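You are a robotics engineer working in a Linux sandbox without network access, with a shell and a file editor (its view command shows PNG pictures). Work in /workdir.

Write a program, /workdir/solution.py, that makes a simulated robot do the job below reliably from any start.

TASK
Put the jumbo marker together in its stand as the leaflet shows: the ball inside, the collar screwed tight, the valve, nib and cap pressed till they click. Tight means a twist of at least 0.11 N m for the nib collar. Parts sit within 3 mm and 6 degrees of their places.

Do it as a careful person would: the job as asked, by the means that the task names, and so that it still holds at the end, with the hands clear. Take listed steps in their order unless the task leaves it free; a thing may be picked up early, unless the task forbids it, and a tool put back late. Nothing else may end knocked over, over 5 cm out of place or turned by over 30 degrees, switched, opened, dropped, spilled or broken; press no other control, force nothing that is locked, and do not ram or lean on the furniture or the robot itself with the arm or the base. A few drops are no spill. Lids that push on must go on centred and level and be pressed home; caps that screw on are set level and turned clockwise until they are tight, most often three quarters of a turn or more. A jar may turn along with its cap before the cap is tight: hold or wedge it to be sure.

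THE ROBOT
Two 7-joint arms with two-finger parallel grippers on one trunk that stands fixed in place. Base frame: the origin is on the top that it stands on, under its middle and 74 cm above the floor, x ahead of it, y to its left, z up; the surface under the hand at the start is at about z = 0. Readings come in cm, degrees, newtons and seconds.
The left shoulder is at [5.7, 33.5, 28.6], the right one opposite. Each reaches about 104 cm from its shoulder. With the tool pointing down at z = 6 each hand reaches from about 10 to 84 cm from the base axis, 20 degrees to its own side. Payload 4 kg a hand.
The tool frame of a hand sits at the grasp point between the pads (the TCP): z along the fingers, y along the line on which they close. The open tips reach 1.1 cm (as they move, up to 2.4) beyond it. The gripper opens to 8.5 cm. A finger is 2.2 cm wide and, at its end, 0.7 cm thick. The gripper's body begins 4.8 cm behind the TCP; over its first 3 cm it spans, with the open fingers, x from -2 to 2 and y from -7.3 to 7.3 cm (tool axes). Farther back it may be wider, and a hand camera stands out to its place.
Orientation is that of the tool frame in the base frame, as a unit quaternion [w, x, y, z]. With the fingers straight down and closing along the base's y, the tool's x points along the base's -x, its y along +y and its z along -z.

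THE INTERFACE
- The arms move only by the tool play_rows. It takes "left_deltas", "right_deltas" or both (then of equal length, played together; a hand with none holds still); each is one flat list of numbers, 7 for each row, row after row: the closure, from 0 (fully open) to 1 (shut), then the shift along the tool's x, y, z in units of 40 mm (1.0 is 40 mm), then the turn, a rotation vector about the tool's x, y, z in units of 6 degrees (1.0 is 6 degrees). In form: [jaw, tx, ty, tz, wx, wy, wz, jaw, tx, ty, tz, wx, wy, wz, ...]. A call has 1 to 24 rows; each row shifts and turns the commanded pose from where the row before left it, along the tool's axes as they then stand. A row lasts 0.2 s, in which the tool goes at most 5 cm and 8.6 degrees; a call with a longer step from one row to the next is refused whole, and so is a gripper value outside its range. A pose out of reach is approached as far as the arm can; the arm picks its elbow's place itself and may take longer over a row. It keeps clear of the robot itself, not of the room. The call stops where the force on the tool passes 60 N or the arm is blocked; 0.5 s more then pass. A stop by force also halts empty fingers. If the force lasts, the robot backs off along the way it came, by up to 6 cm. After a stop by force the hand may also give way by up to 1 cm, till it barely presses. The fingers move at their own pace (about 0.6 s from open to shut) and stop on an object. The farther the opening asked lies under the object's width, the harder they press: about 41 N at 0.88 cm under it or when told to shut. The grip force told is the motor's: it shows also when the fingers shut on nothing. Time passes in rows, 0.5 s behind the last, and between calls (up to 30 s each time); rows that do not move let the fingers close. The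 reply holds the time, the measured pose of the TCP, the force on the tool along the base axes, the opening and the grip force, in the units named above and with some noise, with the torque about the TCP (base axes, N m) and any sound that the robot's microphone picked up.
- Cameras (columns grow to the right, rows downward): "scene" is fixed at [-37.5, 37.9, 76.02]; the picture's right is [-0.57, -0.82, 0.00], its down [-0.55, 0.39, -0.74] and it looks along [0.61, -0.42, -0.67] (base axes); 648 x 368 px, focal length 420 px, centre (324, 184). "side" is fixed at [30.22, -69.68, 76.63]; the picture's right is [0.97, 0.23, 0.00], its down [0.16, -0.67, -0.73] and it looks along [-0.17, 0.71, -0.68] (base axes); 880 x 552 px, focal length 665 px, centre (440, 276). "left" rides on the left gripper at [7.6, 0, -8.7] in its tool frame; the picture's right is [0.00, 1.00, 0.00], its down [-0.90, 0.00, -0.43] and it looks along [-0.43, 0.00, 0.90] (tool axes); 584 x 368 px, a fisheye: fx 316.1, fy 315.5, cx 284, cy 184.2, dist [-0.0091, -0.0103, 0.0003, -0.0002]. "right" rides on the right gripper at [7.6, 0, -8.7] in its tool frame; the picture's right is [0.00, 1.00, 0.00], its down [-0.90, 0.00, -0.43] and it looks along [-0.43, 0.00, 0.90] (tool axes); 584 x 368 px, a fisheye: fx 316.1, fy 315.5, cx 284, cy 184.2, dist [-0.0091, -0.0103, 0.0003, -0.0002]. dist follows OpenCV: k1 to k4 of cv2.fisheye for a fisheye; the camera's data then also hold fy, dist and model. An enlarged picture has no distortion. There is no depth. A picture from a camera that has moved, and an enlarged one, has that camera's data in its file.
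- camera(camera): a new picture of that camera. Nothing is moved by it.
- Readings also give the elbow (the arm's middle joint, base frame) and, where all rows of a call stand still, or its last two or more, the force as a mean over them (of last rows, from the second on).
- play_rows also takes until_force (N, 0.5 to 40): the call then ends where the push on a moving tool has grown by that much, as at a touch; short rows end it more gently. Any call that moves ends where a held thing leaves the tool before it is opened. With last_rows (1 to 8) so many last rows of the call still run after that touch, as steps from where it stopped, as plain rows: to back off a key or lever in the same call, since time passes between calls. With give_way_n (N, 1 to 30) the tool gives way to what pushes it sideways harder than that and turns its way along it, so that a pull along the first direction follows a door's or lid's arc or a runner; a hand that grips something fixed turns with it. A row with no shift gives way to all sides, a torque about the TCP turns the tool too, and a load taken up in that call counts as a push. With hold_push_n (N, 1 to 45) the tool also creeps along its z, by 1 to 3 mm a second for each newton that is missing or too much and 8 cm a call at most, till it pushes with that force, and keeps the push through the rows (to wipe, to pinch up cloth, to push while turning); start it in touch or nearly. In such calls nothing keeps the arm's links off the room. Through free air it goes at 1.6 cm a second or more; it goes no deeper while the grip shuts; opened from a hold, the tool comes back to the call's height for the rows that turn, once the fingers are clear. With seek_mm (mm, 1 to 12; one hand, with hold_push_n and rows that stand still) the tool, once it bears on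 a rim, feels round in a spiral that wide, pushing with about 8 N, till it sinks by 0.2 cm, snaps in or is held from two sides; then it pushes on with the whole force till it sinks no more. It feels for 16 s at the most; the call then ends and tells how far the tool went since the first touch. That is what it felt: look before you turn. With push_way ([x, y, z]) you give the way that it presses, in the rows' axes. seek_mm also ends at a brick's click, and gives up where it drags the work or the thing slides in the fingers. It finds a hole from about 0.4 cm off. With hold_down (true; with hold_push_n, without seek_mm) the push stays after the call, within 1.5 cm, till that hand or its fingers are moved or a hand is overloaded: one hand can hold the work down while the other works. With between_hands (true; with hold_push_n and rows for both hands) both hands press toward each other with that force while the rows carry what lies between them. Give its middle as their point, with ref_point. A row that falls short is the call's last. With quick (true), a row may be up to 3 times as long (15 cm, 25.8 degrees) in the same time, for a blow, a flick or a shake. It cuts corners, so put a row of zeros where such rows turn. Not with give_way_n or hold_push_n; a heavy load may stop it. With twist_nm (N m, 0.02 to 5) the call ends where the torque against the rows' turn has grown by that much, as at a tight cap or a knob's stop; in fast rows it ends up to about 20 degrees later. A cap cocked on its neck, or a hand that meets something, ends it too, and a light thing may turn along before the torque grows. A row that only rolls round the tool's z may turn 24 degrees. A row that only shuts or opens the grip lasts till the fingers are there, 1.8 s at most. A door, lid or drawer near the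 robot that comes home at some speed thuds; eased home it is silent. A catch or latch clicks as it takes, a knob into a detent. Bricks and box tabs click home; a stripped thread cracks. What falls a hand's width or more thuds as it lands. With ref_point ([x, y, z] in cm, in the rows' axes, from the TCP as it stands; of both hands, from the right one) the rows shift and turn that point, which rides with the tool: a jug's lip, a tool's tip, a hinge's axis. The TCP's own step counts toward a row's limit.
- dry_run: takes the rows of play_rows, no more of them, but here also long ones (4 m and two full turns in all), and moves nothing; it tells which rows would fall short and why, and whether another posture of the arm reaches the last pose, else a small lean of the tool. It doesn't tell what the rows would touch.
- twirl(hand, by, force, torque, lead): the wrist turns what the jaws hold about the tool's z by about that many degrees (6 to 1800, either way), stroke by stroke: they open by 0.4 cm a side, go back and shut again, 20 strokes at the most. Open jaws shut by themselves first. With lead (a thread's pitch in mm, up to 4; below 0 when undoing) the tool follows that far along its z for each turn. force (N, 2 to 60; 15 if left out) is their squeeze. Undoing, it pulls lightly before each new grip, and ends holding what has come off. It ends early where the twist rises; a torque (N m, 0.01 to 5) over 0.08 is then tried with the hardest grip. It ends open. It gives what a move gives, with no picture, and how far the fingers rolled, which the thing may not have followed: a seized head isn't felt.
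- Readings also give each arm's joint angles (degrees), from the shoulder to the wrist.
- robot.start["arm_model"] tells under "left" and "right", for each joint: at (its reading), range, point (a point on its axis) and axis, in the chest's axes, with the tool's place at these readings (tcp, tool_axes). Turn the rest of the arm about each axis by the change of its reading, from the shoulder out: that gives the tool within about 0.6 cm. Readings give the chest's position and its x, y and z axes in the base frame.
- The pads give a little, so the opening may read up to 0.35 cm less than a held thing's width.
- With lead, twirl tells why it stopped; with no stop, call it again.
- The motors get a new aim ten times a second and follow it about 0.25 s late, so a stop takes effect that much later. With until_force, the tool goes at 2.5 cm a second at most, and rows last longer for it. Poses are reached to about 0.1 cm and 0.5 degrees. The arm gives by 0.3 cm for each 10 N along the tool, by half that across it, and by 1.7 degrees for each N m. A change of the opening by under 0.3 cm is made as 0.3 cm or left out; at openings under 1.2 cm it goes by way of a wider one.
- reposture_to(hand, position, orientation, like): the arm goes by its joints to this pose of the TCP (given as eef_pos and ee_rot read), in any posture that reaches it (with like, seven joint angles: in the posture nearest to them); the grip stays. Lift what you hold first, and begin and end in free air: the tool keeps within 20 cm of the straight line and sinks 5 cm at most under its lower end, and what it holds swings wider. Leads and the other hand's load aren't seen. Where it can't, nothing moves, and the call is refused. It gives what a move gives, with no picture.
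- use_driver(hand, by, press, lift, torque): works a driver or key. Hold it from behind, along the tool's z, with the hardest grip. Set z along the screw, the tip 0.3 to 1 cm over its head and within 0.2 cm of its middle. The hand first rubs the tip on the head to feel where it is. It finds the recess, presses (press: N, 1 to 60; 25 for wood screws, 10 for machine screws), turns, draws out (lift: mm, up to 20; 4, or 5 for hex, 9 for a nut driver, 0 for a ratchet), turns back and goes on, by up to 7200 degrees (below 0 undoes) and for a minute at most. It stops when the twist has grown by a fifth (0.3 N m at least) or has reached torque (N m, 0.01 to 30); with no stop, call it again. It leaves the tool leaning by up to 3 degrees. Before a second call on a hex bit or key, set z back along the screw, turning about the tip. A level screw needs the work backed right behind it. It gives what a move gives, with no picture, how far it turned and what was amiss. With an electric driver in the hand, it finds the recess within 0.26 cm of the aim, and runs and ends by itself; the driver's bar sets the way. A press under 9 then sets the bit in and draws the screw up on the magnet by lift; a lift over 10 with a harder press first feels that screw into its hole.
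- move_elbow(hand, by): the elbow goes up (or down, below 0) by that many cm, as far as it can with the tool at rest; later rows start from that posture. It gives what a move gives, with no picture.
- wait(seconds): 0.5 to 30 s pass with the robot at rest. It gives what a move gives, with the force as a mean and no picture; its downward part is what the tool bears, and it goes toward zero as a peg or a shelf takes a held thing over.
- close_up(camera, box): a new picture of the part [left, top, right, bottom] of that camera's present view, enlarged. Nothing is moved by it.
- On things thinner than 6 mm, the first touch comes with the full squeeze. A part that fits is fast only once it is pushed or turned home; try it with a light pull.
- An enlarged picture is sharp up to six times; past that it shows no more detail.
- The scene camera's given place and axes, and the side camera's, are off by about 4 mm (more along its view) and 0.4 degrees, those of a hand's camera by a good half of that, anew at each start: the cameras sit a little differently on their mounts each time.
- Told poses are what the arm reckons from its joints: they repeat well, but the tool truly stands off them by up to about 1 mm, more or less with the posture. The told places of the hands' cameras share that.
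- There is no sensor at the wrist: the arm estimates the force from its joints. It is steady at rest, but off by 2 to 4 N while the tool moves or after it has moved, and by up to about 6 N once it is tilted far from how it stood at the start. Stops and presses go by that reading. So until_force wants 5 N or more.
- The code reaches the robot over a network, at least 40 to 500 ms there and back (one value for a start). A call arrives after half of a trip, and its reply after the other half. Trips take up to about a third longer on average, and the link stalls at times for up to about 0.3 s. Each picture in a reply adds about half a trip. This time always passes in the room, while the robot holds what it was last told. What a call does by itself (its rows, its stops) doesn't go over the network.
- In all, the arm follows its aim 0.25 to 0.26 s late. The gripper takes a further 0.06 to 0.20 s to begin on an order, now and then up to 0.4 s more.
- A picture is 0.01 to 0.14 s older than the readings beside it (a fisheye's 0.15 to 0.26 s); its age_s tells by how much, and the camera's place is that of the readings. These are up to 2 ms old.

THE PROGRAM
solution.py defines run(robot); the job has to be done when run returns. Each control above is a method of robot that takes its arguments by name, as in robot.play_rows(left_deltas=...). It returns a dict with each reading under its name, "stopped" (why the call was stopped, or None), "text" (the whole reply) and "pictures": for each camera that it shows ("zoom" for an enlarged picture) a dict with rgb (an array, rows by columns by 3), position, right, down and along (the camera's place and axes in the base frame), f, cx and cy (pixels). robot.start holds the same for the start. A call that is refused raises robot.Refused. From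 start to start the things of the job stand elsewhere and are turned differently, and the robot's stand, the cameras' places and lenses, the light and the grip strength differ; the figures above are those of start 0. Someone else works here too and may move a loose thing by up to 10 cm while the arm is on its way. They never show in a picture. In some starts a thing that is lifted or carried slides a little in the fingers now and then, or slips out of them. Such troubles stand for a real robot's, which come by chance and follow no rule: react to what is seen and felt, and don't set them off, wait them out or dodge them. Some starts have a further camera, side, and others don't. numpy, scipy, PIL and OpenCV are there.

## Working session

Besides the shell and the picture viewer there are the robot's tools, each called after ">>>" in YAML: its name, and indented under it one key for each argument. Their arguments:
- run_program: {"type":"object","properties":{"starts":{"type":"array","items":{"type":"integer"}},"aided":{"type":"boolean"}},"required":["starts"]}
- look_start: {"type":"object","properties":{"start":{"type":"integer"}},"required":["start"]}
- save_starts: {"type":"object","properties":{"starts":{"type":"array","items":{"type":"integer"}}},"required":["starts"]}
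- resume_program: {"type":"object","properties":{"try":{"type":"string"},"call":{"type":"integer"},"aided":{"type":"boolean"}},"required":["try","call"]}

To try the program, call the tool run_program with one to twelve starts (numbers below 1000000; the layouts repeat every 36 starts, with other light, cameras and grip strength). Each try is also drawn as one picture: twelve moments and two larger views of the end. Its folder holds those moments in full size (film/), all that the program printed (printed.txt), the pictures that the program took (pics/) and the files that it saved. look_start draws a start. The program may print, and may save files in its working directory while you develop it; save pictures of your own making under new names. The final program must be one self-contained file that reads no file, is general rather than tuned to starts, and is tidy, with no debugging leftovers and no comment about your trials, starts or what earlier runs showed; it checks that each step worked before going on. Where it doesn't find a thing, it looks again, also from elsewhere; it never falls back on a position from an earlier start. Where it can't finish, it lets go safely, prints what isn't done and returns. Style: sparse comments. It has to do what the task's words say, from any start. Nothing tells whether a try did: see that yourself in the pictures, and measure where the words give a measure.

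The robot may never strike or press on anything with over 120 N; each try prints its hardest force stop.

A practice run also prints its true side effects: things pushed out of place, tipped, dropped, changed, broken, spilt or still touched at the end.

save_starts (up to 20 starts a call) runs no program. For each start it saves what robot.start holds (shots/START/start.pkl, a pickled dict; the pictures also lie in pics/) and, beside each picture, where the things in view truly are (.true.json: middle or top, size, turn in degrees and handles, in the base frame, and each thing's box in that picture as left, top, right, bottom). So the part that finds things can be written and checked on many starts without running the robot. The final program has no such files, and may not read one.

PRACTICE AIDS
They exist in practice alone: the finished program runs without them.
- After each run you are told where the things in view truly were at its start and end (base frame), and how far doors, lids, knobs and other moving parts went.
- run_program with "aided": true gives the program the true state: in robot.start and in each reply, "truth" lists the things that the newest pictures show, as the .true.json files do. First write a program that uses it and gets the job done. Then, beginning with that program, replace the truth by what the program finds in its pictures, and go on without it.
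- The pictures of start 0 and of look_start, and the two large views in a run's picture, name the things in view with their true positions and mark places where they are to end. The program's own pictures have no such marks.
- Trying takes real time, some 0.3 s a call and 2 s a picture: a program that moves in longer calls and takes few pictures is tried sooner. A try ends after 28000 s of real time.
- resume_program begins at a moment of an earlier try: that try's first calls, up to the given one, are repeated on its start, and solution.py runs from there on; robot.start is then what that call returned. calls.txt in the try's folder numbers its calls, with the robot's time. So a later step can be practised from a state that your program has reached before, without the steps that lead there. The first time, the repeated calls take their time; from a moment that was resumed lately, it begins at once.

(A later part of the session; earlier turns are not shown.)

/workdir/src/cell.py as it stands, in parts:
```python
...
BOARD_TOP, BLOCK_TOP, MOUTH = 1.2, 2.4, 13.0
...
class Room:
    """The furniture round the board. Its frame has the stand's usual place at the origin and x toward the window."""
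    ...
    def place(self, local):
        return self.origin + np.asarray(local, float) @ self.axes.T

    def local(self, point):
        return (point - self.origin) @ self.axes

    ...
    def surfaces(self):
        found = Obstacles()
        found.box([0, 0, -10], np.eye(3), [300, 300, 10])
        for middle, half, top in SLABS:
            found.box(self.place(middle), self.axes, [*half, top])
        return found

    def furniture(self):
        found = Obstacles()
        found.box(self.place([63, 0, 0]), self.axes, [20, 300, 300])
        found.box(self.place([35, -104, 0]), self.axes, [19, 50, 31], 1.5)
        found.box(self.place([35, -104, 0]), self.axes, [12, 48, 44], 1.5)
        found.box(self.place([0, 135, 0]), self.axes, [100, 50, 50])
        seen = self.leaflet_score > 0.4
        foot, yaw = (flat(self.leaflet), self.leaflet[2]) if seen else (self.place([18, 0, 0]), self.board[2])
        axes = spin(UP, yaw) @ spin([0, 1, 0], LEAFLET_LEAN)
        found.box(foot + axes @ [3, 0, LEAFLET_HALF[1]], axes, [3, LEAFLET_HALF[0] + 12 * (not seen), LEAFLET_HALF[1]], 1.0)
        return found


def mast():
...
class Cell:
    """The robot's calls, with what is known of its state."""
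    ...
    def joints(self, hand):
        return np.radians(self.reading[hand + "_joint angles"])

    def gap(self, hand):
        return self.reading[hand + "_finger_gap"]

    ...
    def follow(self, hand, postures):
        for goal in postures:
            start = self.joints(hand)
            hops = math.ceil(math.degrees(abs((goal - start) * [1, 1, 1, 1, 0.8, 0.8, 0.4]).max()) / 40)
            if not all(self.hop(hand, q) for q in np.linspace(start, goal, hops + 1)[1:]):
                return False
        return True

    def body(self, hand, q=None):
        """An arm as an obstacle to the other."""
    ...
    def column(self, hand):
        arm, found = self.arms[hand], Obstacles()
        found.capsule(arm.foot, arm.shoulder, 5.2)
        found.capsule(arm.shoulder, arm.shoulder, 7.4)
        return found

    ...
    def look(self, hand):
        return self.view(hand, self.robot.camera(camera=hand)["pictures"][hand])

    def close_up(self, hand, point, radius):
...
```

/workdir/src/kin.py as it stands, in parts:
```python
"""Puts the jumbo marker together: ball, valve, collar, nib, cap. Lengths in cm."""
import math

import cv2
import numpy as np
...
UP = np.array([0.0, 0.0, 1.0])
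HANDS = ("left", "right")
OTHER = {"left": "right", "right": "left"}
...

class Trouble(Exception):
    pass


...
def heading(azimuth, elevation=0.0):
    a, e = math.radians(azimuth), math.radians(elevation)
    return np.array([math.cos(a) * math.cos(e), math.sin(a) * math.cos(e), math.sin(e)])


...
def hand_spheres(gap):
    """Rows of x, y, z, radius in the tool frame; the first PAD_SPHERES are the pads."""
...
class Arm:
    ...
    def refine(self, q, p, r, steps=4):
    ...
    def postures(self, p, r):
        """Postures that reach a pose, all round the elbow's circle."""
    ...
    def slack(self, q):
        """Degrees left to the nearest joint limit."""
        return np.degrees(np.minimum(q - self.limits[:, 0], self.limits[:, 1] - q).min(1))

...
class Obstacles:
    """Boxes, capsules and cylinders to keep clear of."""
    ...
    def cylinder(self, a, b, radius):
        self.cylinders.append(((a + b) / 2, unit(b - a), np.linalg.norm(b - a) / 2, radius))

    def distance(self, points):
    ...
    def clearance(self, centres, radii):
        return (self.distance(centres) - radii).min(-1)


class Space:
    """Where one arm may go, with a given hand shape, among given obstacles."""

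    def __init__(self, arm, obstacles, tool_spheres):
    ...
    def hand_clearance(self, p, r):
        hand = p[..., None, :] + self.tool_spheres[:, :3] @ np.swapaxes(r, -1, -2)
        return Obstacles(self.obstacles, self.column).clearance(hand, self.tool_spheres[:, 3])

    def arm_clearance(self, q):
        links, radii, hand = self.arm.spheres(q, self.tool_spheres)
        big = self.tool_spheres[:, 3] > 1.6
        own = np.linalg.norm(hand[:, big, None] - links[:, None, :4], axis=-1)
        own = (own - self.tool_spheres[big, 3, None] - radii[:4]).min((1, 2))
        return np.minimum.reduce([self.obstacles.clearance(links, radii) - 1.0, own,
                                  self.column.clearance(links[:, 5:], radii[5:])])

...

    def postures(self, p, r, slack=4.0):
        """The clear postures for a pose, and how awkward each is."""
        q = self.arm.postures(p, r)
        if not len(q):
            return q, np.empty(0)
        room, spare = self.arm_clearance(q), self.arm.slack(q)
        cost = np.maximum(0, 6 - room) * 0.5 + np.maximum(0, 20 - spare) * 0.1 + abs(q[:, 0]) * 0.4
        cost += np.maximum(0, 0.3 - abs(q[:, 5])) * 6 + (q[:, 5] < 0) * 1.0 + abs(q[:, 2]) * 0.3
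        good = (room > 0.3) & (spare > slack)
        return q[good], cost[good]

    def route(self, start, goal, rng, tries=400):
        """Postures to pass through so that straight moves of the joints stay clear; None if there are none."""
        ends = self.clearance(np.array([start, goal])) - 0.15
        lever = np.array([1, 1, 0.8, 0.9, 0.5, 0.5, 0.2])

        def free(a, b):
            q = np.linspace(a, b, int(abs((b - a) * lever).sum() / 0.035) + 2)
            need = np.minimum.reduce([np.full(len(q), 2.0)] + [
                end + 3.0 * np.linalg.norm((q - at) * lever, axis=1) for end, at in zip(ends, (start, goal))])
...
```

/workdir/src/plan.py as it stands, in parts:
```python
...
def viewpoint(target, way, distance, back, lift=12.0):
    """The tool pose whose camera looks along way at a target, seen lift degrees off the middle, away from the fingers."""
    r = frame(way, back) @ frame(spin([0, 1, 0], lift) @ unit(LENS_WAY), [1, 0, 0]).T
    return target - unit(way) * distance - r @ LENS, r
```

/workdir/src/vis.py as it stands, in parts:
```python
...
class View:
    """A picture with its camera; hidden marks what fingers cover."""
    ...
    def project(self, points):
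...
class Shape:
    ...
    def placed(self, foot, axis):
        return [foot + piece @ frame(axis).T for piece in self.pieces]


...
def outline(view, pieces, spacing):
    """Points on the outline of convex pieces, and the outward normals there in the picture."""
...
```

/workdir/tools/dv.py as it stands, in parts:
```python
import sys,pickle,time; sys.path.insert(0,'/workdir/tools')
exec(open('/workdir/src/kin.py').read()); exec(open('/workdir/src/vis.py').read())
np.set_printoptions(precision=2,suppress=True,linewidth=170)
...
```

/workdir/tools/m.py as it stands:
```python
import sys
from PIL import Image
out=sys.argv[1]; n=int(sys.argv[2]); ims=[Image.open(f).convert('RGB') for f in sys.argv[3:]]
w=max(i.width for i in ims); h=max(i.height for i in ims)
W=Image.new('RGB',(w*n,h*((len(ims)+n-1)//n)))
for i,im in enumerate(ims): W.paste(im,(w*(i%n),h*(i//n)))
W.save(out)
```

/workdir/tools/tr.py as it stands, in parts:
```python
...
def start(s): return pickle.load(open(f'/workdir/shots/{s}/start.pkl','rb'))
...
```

View /tmp/a.png

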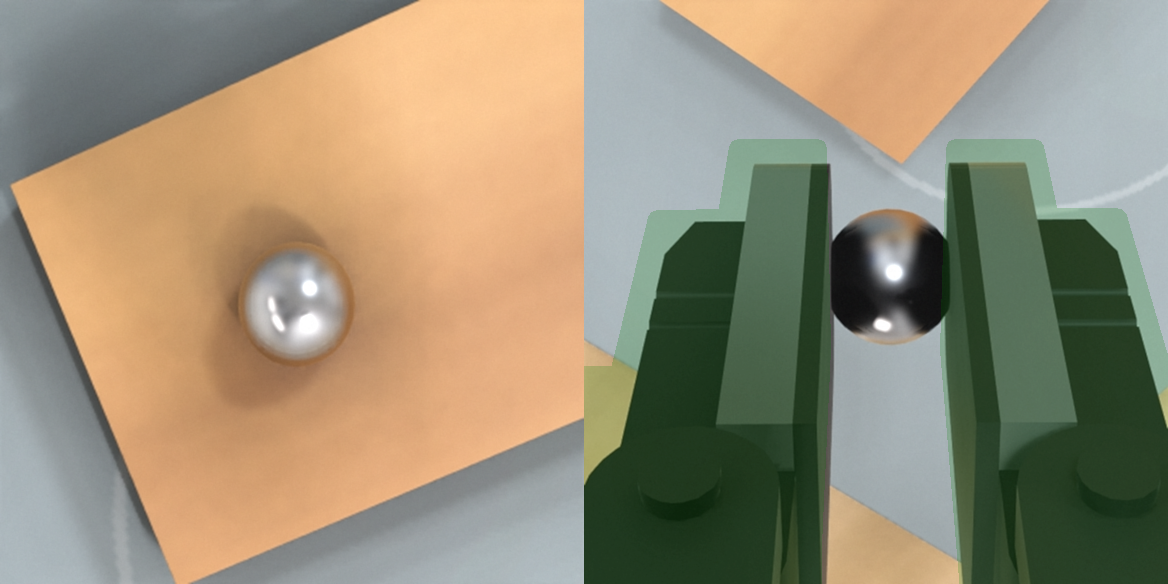

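```bash
cd /workdir && mkdir -p old && mv src/base0.py src/dev.py src/e?.py src/x*.py old/ && cat > src/dbg.py <<'E'


# ================= dev only
import pickle, time, os, traceback
np.set_printoptions(precision=2,suppress=True,linewidth=170)
TRUTH={}; LOG=[]; OUT=globals().get('OUT','.'); RESUME=globals().get('RESUME'); SPY=[None]
NAMES={'valve':'pump valve','collar':'nib collar','nib':'felt nib','cap':'jumbo cap','ball':'mixing ball','barrel':'marker barrel'}
def say(*a): print(*[round(float(x),2) if isinstance(x,(float,np.floating)) else x for x in a],flush=True)
def pack(r):
    r=dict(r); r['pictures']={k:{**p,'rgb':cv2.imencode('.png',p['rgb'])[1].tobytes()} for k,p in (r.get('pictures') or {}).items()}; return r
def unpack(r):
    r=dict(r); r['pictures']={k:{**p,'rgb':cv2.imdecode(np.frombuffer(p['rgb'],np.uint8),1)} for k,p in r['pictures'].items()}; return r
def records(folder):
    out=[]
    with open(folder+'/record.pkl','rb') as f:
        while True:
            try: out.append(pickle.load(f))
            except EOFError: return out
class Spy:
    def __init__(s,robot,tape=None,save=True):
        s.r=robot; s.Refused=robot.Refused; s.n=0; s.tape=list(tape or []); s.f=open('record.pkl','wb') if save else None; s.t0=time.time(); SPY[0]=s
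        s.start=unpack(s.tape.pop(0)[2]) if tape else robot.start; s.keep('start',{},s.start)
    def keep(s,name,k,r):
        if s.f: pickle.dump((name,k,r if isinstance(r,str) else pack(r)),s.f); s.f.flush()
        if not isinstance(r,str):
            for t in r.get('truth',[]) or []: TRUTH[t['name']]=t
    def __getattr__(s,name):
        def f(**k):
            s.n+=1
            try:
                if s.tape:
                    n0,k0,r=s.tape.pop(0)
                    if n0!=name or k0.get('hand')!=k.get('hand') or k0.get('camera')!=k.get('camera'): raise SystemExit('tape differs at %d: %s for %s'%(s.n,name,n0))
                    if isinstance(r,str): raise s.Refused(r)
                    r=unpack(r); k=k0
                else: r=getattr(s.r,name)(**k)
            except s.Refused as e:
                s.keep(name,k,str(e)); say('#%d'%s.n,name,'REFUSED',e); raise
            s.keep(name,k,r)
            if 'time_s' in r and name not in('camera',):
                h=k.get('hand') or ('left' if 'left_deltas' in k else 'right')
                ex=[l for l in r['text'].split('\n') if not l.startswith(('left_','right_','time_s','chest','left joints','right joints','truth'))]
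                if name!='reposture_to' or ex:
                    say('  #%d'%s.n,name[:4],h[0],'t',r['time_s'],r[h+'_eef_pos'],'F',r[h+'_contact_force'],'gap',r[h+'_finger_gap'],r[h+'_grip_force'],{a:b for a,b in k.items() if 'deltas' not in a and name!='reposture_to'} or '',[e[:150] for e in ex] or '')
            return r
        return f
def snap(name,view,items=()):
    im=view.rgb.copy(); im[view.hidden>0]=im[view.hidden>0]*0.8+np.array([0,25,0])
    for shape,pose in items:
        P,N=outline(view,shape.placed(pose.foot,pose.axis),7)
        for u in view.project(P): cv2.circle(im,(int(u[0]*8),int(u[1]*8)),8,(255,0,0),-1,cv2.LINE_AA,3)
    LOG.append(name); cv2.imwrite(OUT+'/v%03d_%03d_%s.jpg'%(len(LOG),SPY[0].n if SPY[0] else 0,name),im[...,::-1],[cv2.IMWRITE_JPEG_QUALITY,90])
def tru(n):
    t=TRUTH.get(NAMES[n]); return (n,t['centre'],'tilt',t['tilt']) if t else ''
plain_run=run
def run(robot):
    spy=Spy(robot,records(RESUME[0])[:RESUME[1]+1] if RESUME else None)
    try: plain_run(spy)
    finally: say('calls',spy.n,'real',round(time.time()-spy.t0),'cpu',round(time.process_time()))
E
cat > tools/mk.sh <<'E'
#!/bin/bash
# mk.sh [extra dev files]: builds the development solution.py
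cd /workdir; cat src/kin.py src/vis.py src/cell.py src/plan.py src/job.py "$@" src/dbg.py > solution.py; python3 -m py_compile solution.py
E
chmod +x tools/mk.sh
cat > tools/replay.py <<'E'
# replay.py RUN [calls]: runs the present solution.py on a recorded try, offline
import sys,os,glob,shutil
folder=glob.glob('/workdir/runs/%s*'%sys.argv[1])[0]; out='/tmp/rp'; shutil.rmtree(out,ignore_errors=True); os.makedirs(out)
G={'OUT':out,'__name__':'sol'}; exec(compile(open('/workdir/solution.py').read(),'/workdir/solution.py','exec'),G)
class Fake:
    class Refused(Exception): pass
    def __getattr__(s,n): raise SystemExit('tape ended at '+n)
tape=G['records'](folder)
if len(sys.argv)>2: tape=tape[:int(sys.argv[2])+1]
G['plain_run'](G['Spy'](Fake(),tape,False))
E
python3 - <<'E'
import re
p='/workdir/src/kin.py'; s=open(p).read()
old=s[s.index('    def postures(self, p, r, slack=4.0):'):s.index('    def route(self')]
new='''    def postures(self, p, r, onward=()):
        """The clear postures for a pose from which the onward poses are in reach too, and how awkward each is."""
        q = self.arm.postures(p, r)
        if not len(q):
            return q, np.empty(0)
        room, spare = self.arm_clearance(q), self.arm.slack(q)
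        for pose in onward:
            then, reached = self.arm.refine(q, *pose)
            room = np.minimum(room, np.where(reached, self.arm_clearance(then), -1))
            spare = np.minimum(spare, self.arm.slack(then))
        cost = np.maximum(0, 6 - room) * 0.5 + np.maximum(0, 20 - spare) * 0.1 + abs(q[:, 0]) * 0.4
        cost += np.maximum(0, 0.3 - abs(q[:, 5])) * 6 + (q[:, 5] < 0) * 1.0 + abs(q[:, 2]) * 0.3
        good = (room > 0.3) & (spare > 4)
        return q[good], cost[good]

    def ranked(self, goals, start, room=0.5, count=4):
        """The goals that can be reached, each with its best posture and its full cost; the cheapest come first."""
        found = []
        for goal in sorted(goals, key=lambda goal: goal.cost):
            if len(found) >= count and goal.cost + 1.5 > found[0].cost:
                break
            if self.hand_clearance(goal.p, goal.r) > room:
                q, cost = self.postures(goal.p, goal.r, goal.onward)
                if len(q):
                    cost = cost + goal.cost + 0.4 * np.linalg.norm(q - start, axis=1)
                    found.append(goal._replace(cost=cost.min(), posture=q[cost.argmin()]))
                    found.sort(key=lambda goal: goal.cost)
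        return found

'''
s=s.replace(old,new)
s=s.replace('import math\n','import math\nfrom collections import namedtuple\n')
s=s.replace('''class Trouble(Exception):
    pass
''','''Goal = namedtuple("Goal", "p r cost onward note posture", defaults=(0.0, (), None, None))


class Trouble(Exception):
    pass
''').replace('''0.903])


Goal''','''0.903])

Goal''')
s=s.replace('''        return (self.distance(centres) - radii).min(-1)
''','''        return (self.distance(centres) - radii).min(-1)

    def passing(self, a, b):
        """How near the straight line from a to b comes."""
        return self.distance(np.linspace(a, b, 40)).min(0)
''')
open(p,'w').write(s)
p='/workdir/src/cell.py'; s=open(p).read()
s=s.replace('self.leaflet_score > 0.4','self.leaflet_score > 0.25')
open(p,'w').write(s)
E
cat > src/job.py <<'E'


# ---------------------------------------------------------------- the job

class Job:
    def __init__(self, robot):
        self.cell = Cell(robot)
        self.room = Room([View(picture) for picture in robot.start["pictures"].values()])
        self.centre, self.top = self.room.origin, MOUTH

    def obstacles(self, hand):
        found = Obstacles(self.room.surfaces(), self.room.furniture(), mast(),
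                          self.cell.column(OTHER[hand]), self.cell.body(OTHER[hand]))
        found.cylinder(self.centre, self.centre + UP * 3.2, 4.4)
        found.cylinder(self.centre, self.centre + UP * self.top, 1.5)
        return found

    def travel(self, hand, goals):
        space = Space(self.cell.arms[hand], self.obstacles(hand), hand_spheres(self.cell.gap(hand)))
        for goal in space.ranked(goals, self.cell.joints(hand))[:4]:
            path = space.route(self.cell.joints(hand), goal.posture, self.cell.rng)
            if path and self.cell.follow(hand, path):
                say('travel', hand, goal.p, goal.r[:, 2], np.degrees(goal.posture).round(), goal.cost, len(path))
                return goal
        raise Trouble("no way")

    def survey(self):
        views = []
        sides = {"left": 14, "right": -14}
        for hand in sorted(HANDS, key=lambda h: -abs(self.room.local(self.cell.pose(h)[0])[1])):
            spot = self.room.place([1, sides[hand], 0])
            self.travel(hand, [Goal(*viewpoint(spot, -UP, 42, heading(self.room.board[2] + a + b)), 0.03 * abs(b))
                               for a in (0, 180) for b in (0, -15, 15, -30, 30, -50, 50)])
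        for hand in HANDS:
            view = self.cell.look(hand)
            snap('survey', view)
            for y in (-22, 0, 22):
                snap('zoom', self.cell.close_up(hand, self.room.place([1, sides[hand] / 2 + y, 0]), 15))


def run(robot):
    Job(robot).survey()
E
tools/mk.sh && echo ok
```

```text
ok
```

>>> run_program:
  starts: [0,5,7,8,9,13,14,25,27,28,30,32]

```text
start 0: the program ran to its end; ended at 10 s after 10 calls; force stops 0; side effects: none; picture: runs/022_start0/film.png
truly, at the start (base frame, cm): mixing ball middle [21.6, 20.5, 2.9], turned -78.0 degrees; pump valve middle [3.1, 21.9, 1.0], turned -25.0 degrees; nib collar middle [14.3, -11.6, 2.5], turned 82.0 degrees; felt nib middle [15.7, 15.6, 1.8], turned -98.0 degrees; jumbo cap middle [28.8, -26.9, 1.4], turned 89.0 degrees; jumbo marker leaflet middle [50.3, 15.7, 13.3], turned -77.0 degrees; parts block middle [16.6, 19.4, 1.8], turned -78.0 degrees; marker barrel middle [17.8, 4.3, 7.4], turned -78.0 degrees; marker parts board middle [21.7, 5.2, 0.6], turned -78.0 degrees
truly, at the end (base frame, cm): mixing ball middle [21.6, 20.5, 2.9], turned -78.0 degrees; pump valve middle [3.1, 21.9, 1.0], turned -25.0 degrees; nib collar middle [14.3, -11.6, 2.5], turned 82.0 degrees; felt nib middle [15.7, 15.6, 1.8], turned -98.0 degrees; jumbo cap middle [28.8, -26.9, 1.4], turned 89.0 degrees; marker barrel middle [17.8, 4.3, 7.4], turned -78.0 degrees; parts block middle [16.6, 19.4, 1.8], turned -78.0 degrees; marker stand middle [17.8, 4.3, 3.2], turned -78.0 degrees; marker parts board middle [21.7, 5.2, 0.6], turned -78.0 degrees; jumbo marker leaflet middle [50.3, 15.7, 13.3], turned -77.0 degrees
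travel left [20.79 19.18 31.77] [-0.23 -0.05 -0.97] [-23.  -9. -43. 112. -13.  87. 150.] 0.69 1
travel right [26.95 -8.14 31.77] [-0.23 -0.05 -0.97] [ 43.  11.  -0.  94.  -7.  87. 151.] 0.58 1
calls 10 real 22 cpu 4

start 5: the program ran to its end; ended at 12 s after 11 calls; force stops 0; side effects: none; picture: runs/022_start5/film.png
truly, at the start (base frame, cm): mixing ball middle [25.1, 15.0, 2.9], turned -88.0 degrees; pump valve middle [24.2, 6.4, 2.2], turned -102.0 degrees; nib collar middle [22.9, -27.3, 1.3], turned -70.0 degrees; felt nib middle [6.0, -13.4, 0.6], turned -156.0 degrees; jumbo cap middle [20.6, 6.2, 2.6], turned -82.0 degrees; jumbo marker leaflet middle [51.1, -5.0, 13.3], turned -79.0 degrees; marker barrel middle [18.5, -0.2, 7.4], turned -88.0 degrees; parts block middle [19.9, 14.8, 1.8], turned -88.0 degrees; marker stand middle [18.5, -0.2, 3.2], turned -88.0 degrees; marker parts board middle [22.4, -0.1, 0.6], turned -88.0 degrees; gift box middle [53.4, -62.4, 36.6], turned -88.0 degrees
truly, at the end (base frame, cm): mixing ball middle [25.1, 15.0, 2.9], turned -88.0 degrees; pump valve middle [24.2, 6.4, 2.2], turned -102.0 degrees; nib collar middle [22.9, -27.3, 1.3], turned -70.0 degrees; felt nib middle [6.0, -13.4, 0.6], turned -156.0 degrees; jumbo cap middle [20.6, 6.2, 2.6], turned -82.0 degrees; marker barrel middle [18.5, -0.2, 7.4], turned -88.0 degrees; parts block middle [19.9, 14.8, 1.8], turned -88.0 degrees; marker stand middle [18.5, -0.2, 3.2], turned -88.0 degrees; marker parts board middle [22.4, -0.1, 0.6], turned -88.0 degrees; jumbo marker leaflet middle [51.1, -5.0, 13.3], turned -79.0 degrees
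travel right [ 25.31 -14.41  31.77] [-0.23 -0.01 -0.97] [ 35.   3.  -0. 103.  -7.  85. 148.] 0.72 1
travel left [24.22 13.57 31.77] [-0.23 -0.01 -0.97] [ 36.   2.  -1. 104.  -8.  84. 143.] 0.5 1
calls 11 real 23 cpu 4

start 7: the program ran to its end; ended at 23 s after 13 calls; force stops 0; side effects: none; picture: runs/022_start7/film.png
truly, at the start (base frame, cm): mixing ball middle [23.3, -2.2, 2.9], turned -35.0 degrees; pump valve middle [28.9, -8.2, 2.1], turned -58.0 degrees; nib collar middle [50.1, -28.7, 2.5], turned -127.0 degrees; felt nib middle [13.3, -12.2, 1.8], turned -175.0 degrees; jumbo cap middle [57.7, -24.6, 2.0], turned -85.0 degrees; jumbo marker leaflet middle [54.0, 5.5, 13.3], turned -39.0 degrees; marker barrel middle [31.4, -16.7, 7.4], turned -35.0 degrees; marker parts board middle [33.7, -13.5, 0.6], turned -35.0 degrees; marker stand middle [31.4, -16.7, 3.2], turned -35.0 degrees
truly, at the end (base frame, cm): mixing ball middle [23.3, -2.2, 2.9], turned -35.0 degrees; pump valve middle [28.9, -8.2, 2.1], turned -58.0 degrees; nib collar middle [50.1, -28.7, 2.5], turned -127.0 degrees; felt nib middle [13.3, -12.2, 1.8], turned -175.0 degrees; jumbo cap middle [57.7, -24.6, 2.0], turned -85.0 degrees; marker barrel middle [31.4, -16.7, 7.4], turned -35.0 degrees; parts block middle [20.3, -6.4, 1.8], turned -35.0 degrees; marker stand middle [31.4, -16.7, 3.2], turned -35.0 degrees; marker parts board middle [33.7, -13.5, 0.6], turned -35.0 degrees; jumbo marker leaflet middle [54.0, 5.5, 13.3], turned -39.0 degrees
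travel right [ 39.23 -28.62  31.77] [ 0.14  0.19 -0.97] [ -3.  -2.   0. 108. -12.  67.  62.] 1.5 1
travel left [22.67 -3.62 31.77] [-0.14 -0.19 -0.97] [ 55.   9.  -0.  96. -13.  71.  74.] 1.09 1
calls 13 real 39 cpu 4

start 8: the program ran to its end; ended at 15 s after 11 calls; force stops 0; side effects: none; picture: runs/022_start8/film.png
truly, at the start (base frame, cm): mixing ball middle [27.2, 12.2, 2.9], turned -97.0 degrees; pump valve middle [10.9, 18.3, 0.9], turned 174.0 degrees; nib collar middle [21.6, -9.2, 2.5], turned 123.0 degrees; felt nib middle [23.2, 22.6, 1.4], turned 77.0 degrees; jumbo cap middle [14.2, -14.4, 2.6], turned -47.0 degrees; jumbo marker leaflet middle [50.6, -3.0, 13.3], turned -94.0 degrees; marker barrel middle [18.2, -1.9, 7.4], turned -97.0 degrees; marker parts board middle [22.2, -2.3, 0.6], turned -97.0 degrees; marker stand middle [18.2, -1.9, 3.2], turned -97.0 degrees; parts block middle [22.0, 12.8, 1.8], turned -97.0 degrees
truly, at the end (base frame, cm): mixing ball middle [27.2, 12.2, 2.9], turned -97.0 degrees; pump valve middle [10.9, 18.3, 0.9], turned 174.0 degrees; nib collar middle [21.6, -9.2, 2.5], turned 123.0 degrees; felt nib middle [23.2, 22.6, 1.4], turned 77.0 degrees; jumbo cap middle [14.2, -14.4, 2.6], turned -47.0 degrees; marker barrel middle [18.2, -1.9, 7.4], turned -97.0 degrees; parts block middle [22.0, 12.8, 1.8], turned -97.0 degrees; marker stand middle [18.2, -1.9, 3.2], turned -97.0 degrees; marker parts board middle [22.2, -2.3, 0.6], turned -97.0 degrees; jumbo marker leaflet middle [50.6, -3.0, 13.3], turned -94.0 degrees
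travel left [26.42 10.99 31.77] [-0.23  0.03 -0.97] [ 39.   8.  -0.  98.  -7.  86. 149.] 1.4 1
travel right [ 23.02 -16.8   31.77] [-0.23  0.03 -0.97] [ 33.  -2.   1. 108.  -8.  84. 142.] 0.48 1
calls 11 real 25 cpu 4

start 9: the program ran to its end; ended at 15 s after 13 calls; force stops 0; side effects: none; picture: runs/022_start9/film.png
truly, at the start (base frame, cm): mixing ball middle [33.1, 13.4, 2.9], turned -103.0 degrees; pump valve middle [23.0, 25.7, 1.6], turned 68.0 degrees; nib collar middle [13.2, -20.1, 2.5], turned 127.0 degrees; felt nib middle [14.6, 19.4, 0.6], turned 169.0 degrees; jumbo cap middle [25.6, -12.4, 2.6], turned 43.0 degrees; jumbo marker leaflet middle [53.4, -9.4, 13.3], turned -112.0 degrees; marker barrel middle [22.8, 0.4, 7.4], turned -103.0 degrees; marker stand middle [22.8, 0.4, 3.2], turned -103.0 degrees; marker parts board middle [26.7, -0.5, 0.6], turned -103.0 degrees; parts block middle [28.0, 14.6, 1.8], turned -103.0 degrees
truly, at the end (base frame, cm): mixing ball middle [33.1, 13.4, 2.9], turned -103.0 degrees; pump valve middle [23.0, 25.7, 1.6], turned 68.0 degrees; nib collar middle [13.2, -20.1, 2.5], turned 127.0 degrees; felt nib middle [14.6, 19.4, 0.6], turned 169.0 degrees; jumbo cap middle [25.6, -12.4, 2.6], turned 43.0 degrees; marker barrel middle [22.8, 0.4, 7.4], turned -103.0 degrees; parts block middle [28.0, 14.6, 1.8], turned -103.0 degrees; marker stand middle [22.8, 0.4, 3.2], turned -103.0 degrees; marker parts board middle [26.7, -0.5, 0.6], turned -103.0 degrees; jumbo marker leaflet middle [53.4, -9.4, 13.3], turned -112.0 degrees
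travel left [31.49 12.49 31.77] [-0.23  0.05 -0.97] [  4.  16. -39.  91.   3.  88. 149.] 1.45 1
travel right [ 25.41 -14.84  31.77] [-0.23  0.05 -0.97] [ 31.   1.  -1. 105.  -9.  84. 137.] 0.44 1
calls 13 real 30 cpu 4

start 13: the program ran to its end; ended at 13 s after 12 calls; force stops 0; side effects: none; picture: runs/022_start13/film.png
truly, at the start (base frame, cm): mixing ball middle [27.6, 25.1, 2.9], turned -88.0 degrees; pump valve middle [25.0, 34.7, 1.6], turned 105.0 degrees; nib collar middle [9.3, 25.6, 1.3], turned 145.0 degrees; felt nib middle [24.3, -0.1, 1.8], turned 160.0 degrees; jumbo cap middle [22.2, -12.9, 2.6], turned 138.0 degrees; jumbo marker leaflet middle [53.0, 5.0, 13.3], turned -92.0 degrees; marker barrel middle [21.0, 9.8, 7.4], turned -88.0 degrees; marker parts board middle [25.0, 10.0, 0.6], turned -88.0 degrees; marker stand middle [21.0, 9.8, 3.2], turned -88.0 degrees; parts block middle [22.4, 24.9, 1.8], turned -88.0 degrees
truly, at the end (base frame, cm): mixing ball middle [27.6, 25.1, 2.9], turned -88.0 degrees; pump valve middle [25.0, 34.7, 1.6], turned 105.0 degrees; nib collar middle [9.3, 25.6, 1.3], turned 145.0 degrees; felt nib middle [24.3, -0.1, 1.8], turned 160.0 degrees; jumbo cap middle [22.2, -12.9, 2.6], turned 138.0 degrees; marker barrel middle [21.0, 9.8, 7.4], turned -88.0 degrees; parts block middle [22.4, 24.9, 1.8], turned -88.0 degrees; marker stand middle [21.0, 9.8, 3.2], turned -88.0 degrees; marker parts board middle [25.0, 10.0, 0.6], turned -88.0 degrees; jumbo marker leaflet middle [53.0, 5.0, 13.3], turned -92.0 degrees
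travel left [16.22 23.94 31.77] [ 0.23  0.01 -0.97] [  9. -37. -20. 125.  -5.  78. -28.] 1.38 1
travel right [28.03 -3.62 31.77] [-0.23 -0.01 -0.97] [ 45.  15.  -0.  88.  -9.  87. 138.] 0.49 1
calls 12 real 27 cpu 4

start 14: the program ran to its end; ended at 14 s after 12 calls; force stops 0; side effects: none; picture: runs/022_start14/film.png
truly, at the start (base frame, cm): mixing ball middle [32.6, 20.0, 2.9], turned -103.0 degrees; pump valve middle [7.2, -6.8, 0.9], turned 135.0 degrees; nib collar middle [17.9, -4.2, 2.5], turned 137.0 degrees; felt nib middle [19.3, 28.4, 1.8], turned 116.0 degrees; jumbo cap middle [26.2, -17.0, 2.6], turned 149.0 degrees; jumbo marker leaflet middle [52.5, -3.9, 13.3], turned -93.0 degrees; marker barrel middle [22.1, 7.1, 7.4], turned -103.0 degrees; marker parts board middle [26.0, 6.2, 0.6], turned -103.0 degrees; marker stand middle [22.1, 7.1, 3.2], turned -103.0 degrees; parts block middle [27.6, 21.2, 1.8], turned -103.0 degrees
truly, at the end (base frame, cm): mixing ball middle [32.6, 20.0, 2.9], turned -103.0 degrees; pump valve middle [7.2, -6.8, 0.9], turned 135.0 degrees; nib collar middle [17.9, -4.2, 2.5], turned 137.0 degrees; felt nib middle [19.3, 28.4, 1.8], turned 116.0 degrees; jumbo cap middle [26.2, -17.0, 2.6], turned 149.0 degrees; marker barrel middle [22.1, 7.1, 7.4], turned -103.0 degrees; parts block middle [27.6, 21.2, 1.8], turned -103.0 degrees; marker stand middle [22.1, 7.1, 3.2], turned -103.0 degrees; marker parts board middle [26.0, 6.2, 0.6], turned -103.0 degrees; jumbo marker leaflet middle [52.5, -3.9, 13.3], turned -93.0 degrees
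travel left [20.07 21.23 31.77] [ 0.23 -0.05 -0.97] [ 18. -29. -17. 124.  -3.  71. -19.] 1.4 1
travel right [24.14 -8.48 31.77] [-0.23  0.05 -0.97] [ 42.   5.  -0. 101. -11.  82. 127.] 0.53 1
calls 12 real 27 cpu 4

start 25: the program ran to its end; ended at 14 s after 11 calls; force stops 0; side effects: none; picture: runs/022_start25/film.png
truly, at the start (base frame, cm): mixing ball middle [27.5, 20.2, 2.9], turned -95.0 degrees; pump valve middle [19.5, 15.6, 2.1], turned 67.0 degrees; nib collar middle [13.2, -3.6, 2.5], turned -78.0 degrees; felt nib middle [11.4, 27.2, 0.6], turned -99.0 degrees; jumbo cap middle [23.1, 13.2, 2.6], turned 74.0 degrees; jumbo marker leaflet middle [49.6, 8.1, 13.3], turned -96.0 degrees; marker barrel middle [19.1, 5.8, 7.4], turned -95.0 degrees; marker parts board middle [23.1, 5.5, 0.6], turned -95.0 degrees; marker stand middle [19.1, 5.8, 3.2], turned -95.0 degrees; parts block middle [22.3, 20.6, 1.8], turned -95.0 degrees
truly, at the end (base frame, cm): mixing ball middle [27.5, 20.2, 2.9], turned -95.0 degrees; pump valve middle [19.5, 15.6, 2.1], turned 67.0 degrees; nib collar middle [13.2, -3.6, 2.5], turned -78.0 degrees; felt nib middle [11.4, 27.2, 0.6], turned -99.0 degrees; jumbo cap middle [23.1, 13.2, 2.6], turned 74.0 degrees; marker barrel middle [19.1, 5.8, 7.4], turned -95.0 degrees; parts block middle [22.3, 20.6, 1.8], turned -95.0 degrees; marker stand middle [19.1, 5.8, 3.2], turned -95.0 degrees; marker parts board middle [23.1, 5.5, 0.6], turned -95.0 degrees; jumbo marker leaflet middle [49.6, 8.1, 13.3], turned -96.0 degrees
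travel left [15.58 20.24 31.77] [ 0.23 -0.02 -0.97] [ 11. -35. -26. 124.  -8.  77. -28.] 1.21 1
travel right [23.99 -8.54 31.77] [-0.23  0.02 -0.97] [ 43.   6.  -0. 100. -10.  83. 134.] 0.57 1
calls 11 real 27 cpu 4

start 27: the program ran to its end; ended at 23 s after 12 calls; force stops 0; side effects: none; picture: runs/022_start27/film.png
truly, at the start (base frame, cm): mixing ball middle [23.1, 9.2, 2.9], turned -81.0 degrees; pump valve middle [16.3, -15.2, 2.1], turned 169.0 degrees; nib collar middle [30.7, -37.6, 1.3], turned -144.0 degrees; felt nib middle [21.6, -13.4, 1.8], turned 111.0 degrees; jumbo cap middle [22.1, -19.7, 2.6], turned 158.0 degrees; jumbo marker leaflet middle [47.5, 4.3, 13.3], turned -85.0 degrees; gift box middle [60.9, -64.1, 36.6], turned -81.0 degrees; window handle middle [66.8, 9.9, 68.7], turned to 0.0 degrees (shut 0.0, open 90.0); marker barrel middle [18.5, -6.8, 7.4], turned -81.0 degrees; marker parts board middle [22.4, -6.2, 0.6], turned -81.0 degrees
truly, at the end (base frame, cm): mixing ball middle [23.1, 9.2, 2.9], turned -81.0 degrees; pump valve middle [16.3, -15.2, 2.1], turned 169.0 degrees; nib collar middle [30.7, -37.6, 1.3], turned -144.0 degrees; felt nib middle [21.6, -13.4, 1.8], turned 111.0 degrees; jumbo cap middle [22.1, -19.7, 2.6], turned 158.0 degrees; marker barrel middle [18.5, -6.8, 7.4], turned -81.0 degrees; parts block middle [18.0, 8.3, 1.8], turned -81.0 degrees; marker stand middle [18.5, -6.8, 3.2], turned -81.0 degrees; jumbo marker leaflet middle [47.5, 4.3, 13.3], turned -85.0 degrees; marker parts board middle [22.4, -6.2, 0.6], turned -81.0 degrees
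truly, parts that move: window handle turns from 0 (shut) to 90 (open) degrees: 0 at the start, 0 to 0 on the way, 0 at the end
travel right [ 16.96 -22.36  31.77] [ 0.23  0.04 -0.97] [  4. -37. -21. 125.  -9.  77. -12.] 1.27 1
travel left [22.86  7.03 31.77] [-0.23 -0.04 -0.97] [ 45.   6.  -0. 100. -11.  82. 127.] 0.83 1
calls 12 real 32 cpu 4

start 28: the program ran to its end; ended at 11 s after 12 calls; force stops 0; side effects: none; picture: runs/022_start28/film.png
truly, at the start (base frame, cm): mixing ball middle [31.8, 12.1, 2.9], turned -104.0 degrees; pump valve middle [27.1, 19.5, 2.2], turned 64.0 degrees; nib collar middle [19.8, -33.7, 1.3], turned 63.0 degrees; felt nib middle [23.5, 9.8, 1.8], turned 114.0 degrees; jumbo cap middle [9.6, -27.0, 1.4], turned 30.0 degrees; jumbo marker leaflet middle [52.0, -6.5, 13.3], turned -99.0 degrees; marker barrel middle [21.1, -0.6, 7.4], turned -104.0 degrees; parts block middle [26.8, 13.4, 1.8], turned -104.0 degrees; marker stand middle [21.1, -0.6, 3.2], turned -104.0 degrees; marker parts board middle [25.0, -1.6, 0.6], turned -104.0 degrees
truly, at the end (base frame, cm): mixing ball middle [31.8, 12.1, 2.9], turned -104.0 degrees; pump valve middle [27.1, 19.5, 2.2], turned 64.0 degrees; nib collar middle [19.8, -33.7, 1.3], turned 63.0 degrees; felt nib middle [23.5, 9.8, 1.8], turned 114.0 degrees; jumbo cap middle [9.6, -27.0, 1.4], turned 30.0 degrees; marker barrel middle [21.1, -0.6, 7.4], turned -104.0 degrees; parts block middle [26.8, 13.4, 1.8], turned -104.0 degrees; marker stand middle [21.1, -0.6, 3.2], turned -104.0 degrees; marker parts board middle [25.0, -1.6, 0.6], turned -104.0 degrees; jumbo marker leaflet middle [52.0, -6.5, 13.3], turned -99.0 degrees
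travel left [30.67 11.04 31.77] [-0.23  0.06 -0.97] [  8.  16. -38.  91.   3.  88. 148.] 0.37 1
travel right [ 23.94 -16.14  31.77] [-0.23  0.06 -0.97] [ 32.  -1.   1. 108.  -9.  83. 137.] 1.07 1
calls 12 real 26 cpu 4

start 30: the program ran to its end; ended at 13 s after 10 calls; force stops 0; side effects: none; picture: runs/022_start30/film.png
truly, at the start (base frame, cm): mixing ball middle [30.8, 19.5, 2.9], turned -104.0 degrees; pump valve middle [5.9, -5.3, 1.0], turned 148.0 degrees; nib collar middle [18.1, -10.4, 2.5], turned 67.0 degrees; felt nib middle [24.3, -2.8, 1.8], turned 133.0 degrees; jumbo cap middle [14.7, -15.3, 2.6], turned -9.0 degrees; jumbo marker leaflet middle [54.2, 2.6, 13.3], turned -106.0 degrees; marker barrel middle [20.1, 6.8, 7.4], turned -104.0 degrees; parts block middle [25.8, 20.8, 1.8], turned -104.0 degrees; marker stand middle [20.1, 6.8, 3.2], turned -104.0 degrees; marker parts board middle [23.9, 5.8, 0.6], turned -104.0 degrees; gift box middle [35.6, -62.8, 36.6], turned -104.0 degrees
truly, at the end (base frame, cm): mixing ball middle [30.8, 19.5, 2.9], turned -104.0 degrees; pump valve middle [5.9, -5.3, 1.0], turned 148.0 degrees; nib collar middle [18.1, -10.4, 2.5], turned 67.0 degrees; felt nib middle [24.3, -2.8, 1.8], turned 133.0 degrees; jumbo cap middle [14.7, -15.3, 2.6], turned -9.0 degrees; marker barrel middle [20.1, 6.8, 7.4], turned -104.0 degrees; parts block middle [25.8, 20.8, 1.8], turned -104.0 degrees; marker stand middle [20.1, 6.8, 3.2], turned -104.0 degrees; marker parts board middle [23.9, 5.8, 0.6], turned -104.0 degrees; jumbo marker leaflet middle [54.2, 2.6, 13.3], turned -106.0 degrees
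travel right [22.71 -8.2  31.77] [-0.23  0.06 -0.97] [-14.  12. -68. 101.  -1.  80. 111.] 0.73 1
travel left [29.76 18.9  31.77] [-0.23  0.06 -0.97] [-21.  12. -58.  99.   5.  87. 156.] 0.97 1
calls 10 real 24 cpu 4

start 32: the program ran to its end; ended at 14 s after 11 calls; force stops 0; side effects: none; picture: runs/022_start32/film.png
truly, at the start (base frame, cm): mixing ball middle [26.9, 19.2, 2.9], turned -89.0 degrees; pump valve middle [12.9, 31.5, 1.0], turned 92.0 degrees; nib collar middle [13.2, -9.5, 2.5], turned -79.0 degrees; felt nib middle [20.1, -4.2, 1.8], turned 149.0 degrees; jumbo cap middle [20.3, -17.2, 2.6], turned 78.0 degrees; jumbo marker leaflet middle [52.2, 2.4, 13.3], turned -90.0 degrees; marker barrel middle [19.9, 4.1, 7.4], turned -89.0 degrees; marker parts board middle [23.9, 4.1, 0.6], turned -89.0 degrees; gift box middle [53.3, -59.0, 36.6], turned -89.0 degrees
truly, at the end (base frame, cm): mixing ball middle [26.9, 19.2, 2.9], turned -89.0 degrees; pump valve middle [12.9, 31.5, 1.0], turned 92.0 degrees; nib collar middle [13.2, -9.5, 2.5], turned -79.0 degrees; felt nib middle [20.1, -4.2, 1.8], turned 149.0 degrees; jumbo cap middle [20.3, -17.2, 2.6], turned 78.0 degrees; marker barrel middle [19.9, 4.1, 7.4], turned -89.0 degrees; parts block middle [21.7, 19.1, 1.8], turned -89.0 degrees; marker stand middle [19.9, 4.1, 3.2], turned -89.0 degrees; marker parts board middle [23.9, 4.1, 0.6], turned -89.0 degrees; jumbo marker leaflet middle [52.2, 2.4, 13.3], turned -90.0 degrees
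travel left [15.07 17.57 31.77] [ 0.23  0.   -0.97] [ 22. -28. -31. 121.  -4.  75. -51.] 1.33 1
travel right [ 26.37 -10.21  31.77] [-0.23 -0.   -0.97] [ -3.  13. -52.  97.   0.  84. 132.] 0.47 1
calls 11 real 30 cpu 4
```

```bash
cd /workdir; python3 tools/m.py /tmp/a.png 3 runs/022_start{0,5,7,13,25,32}/v00[15]*.jpg; ls runs/022_start0
```

```text
calls.txt
film
film.png
pics
printed.txt
record.pkl
solution.py
v001_003_survey.jpg
v002_004_zoom.jpg
v003_005_zoom.jpg
v004_006_zoom.jpg
v005_007_survey.jpg
v006_008_zoom.jpg
v007_009_zoom.jpg
v008_010_zoom.jpg
```

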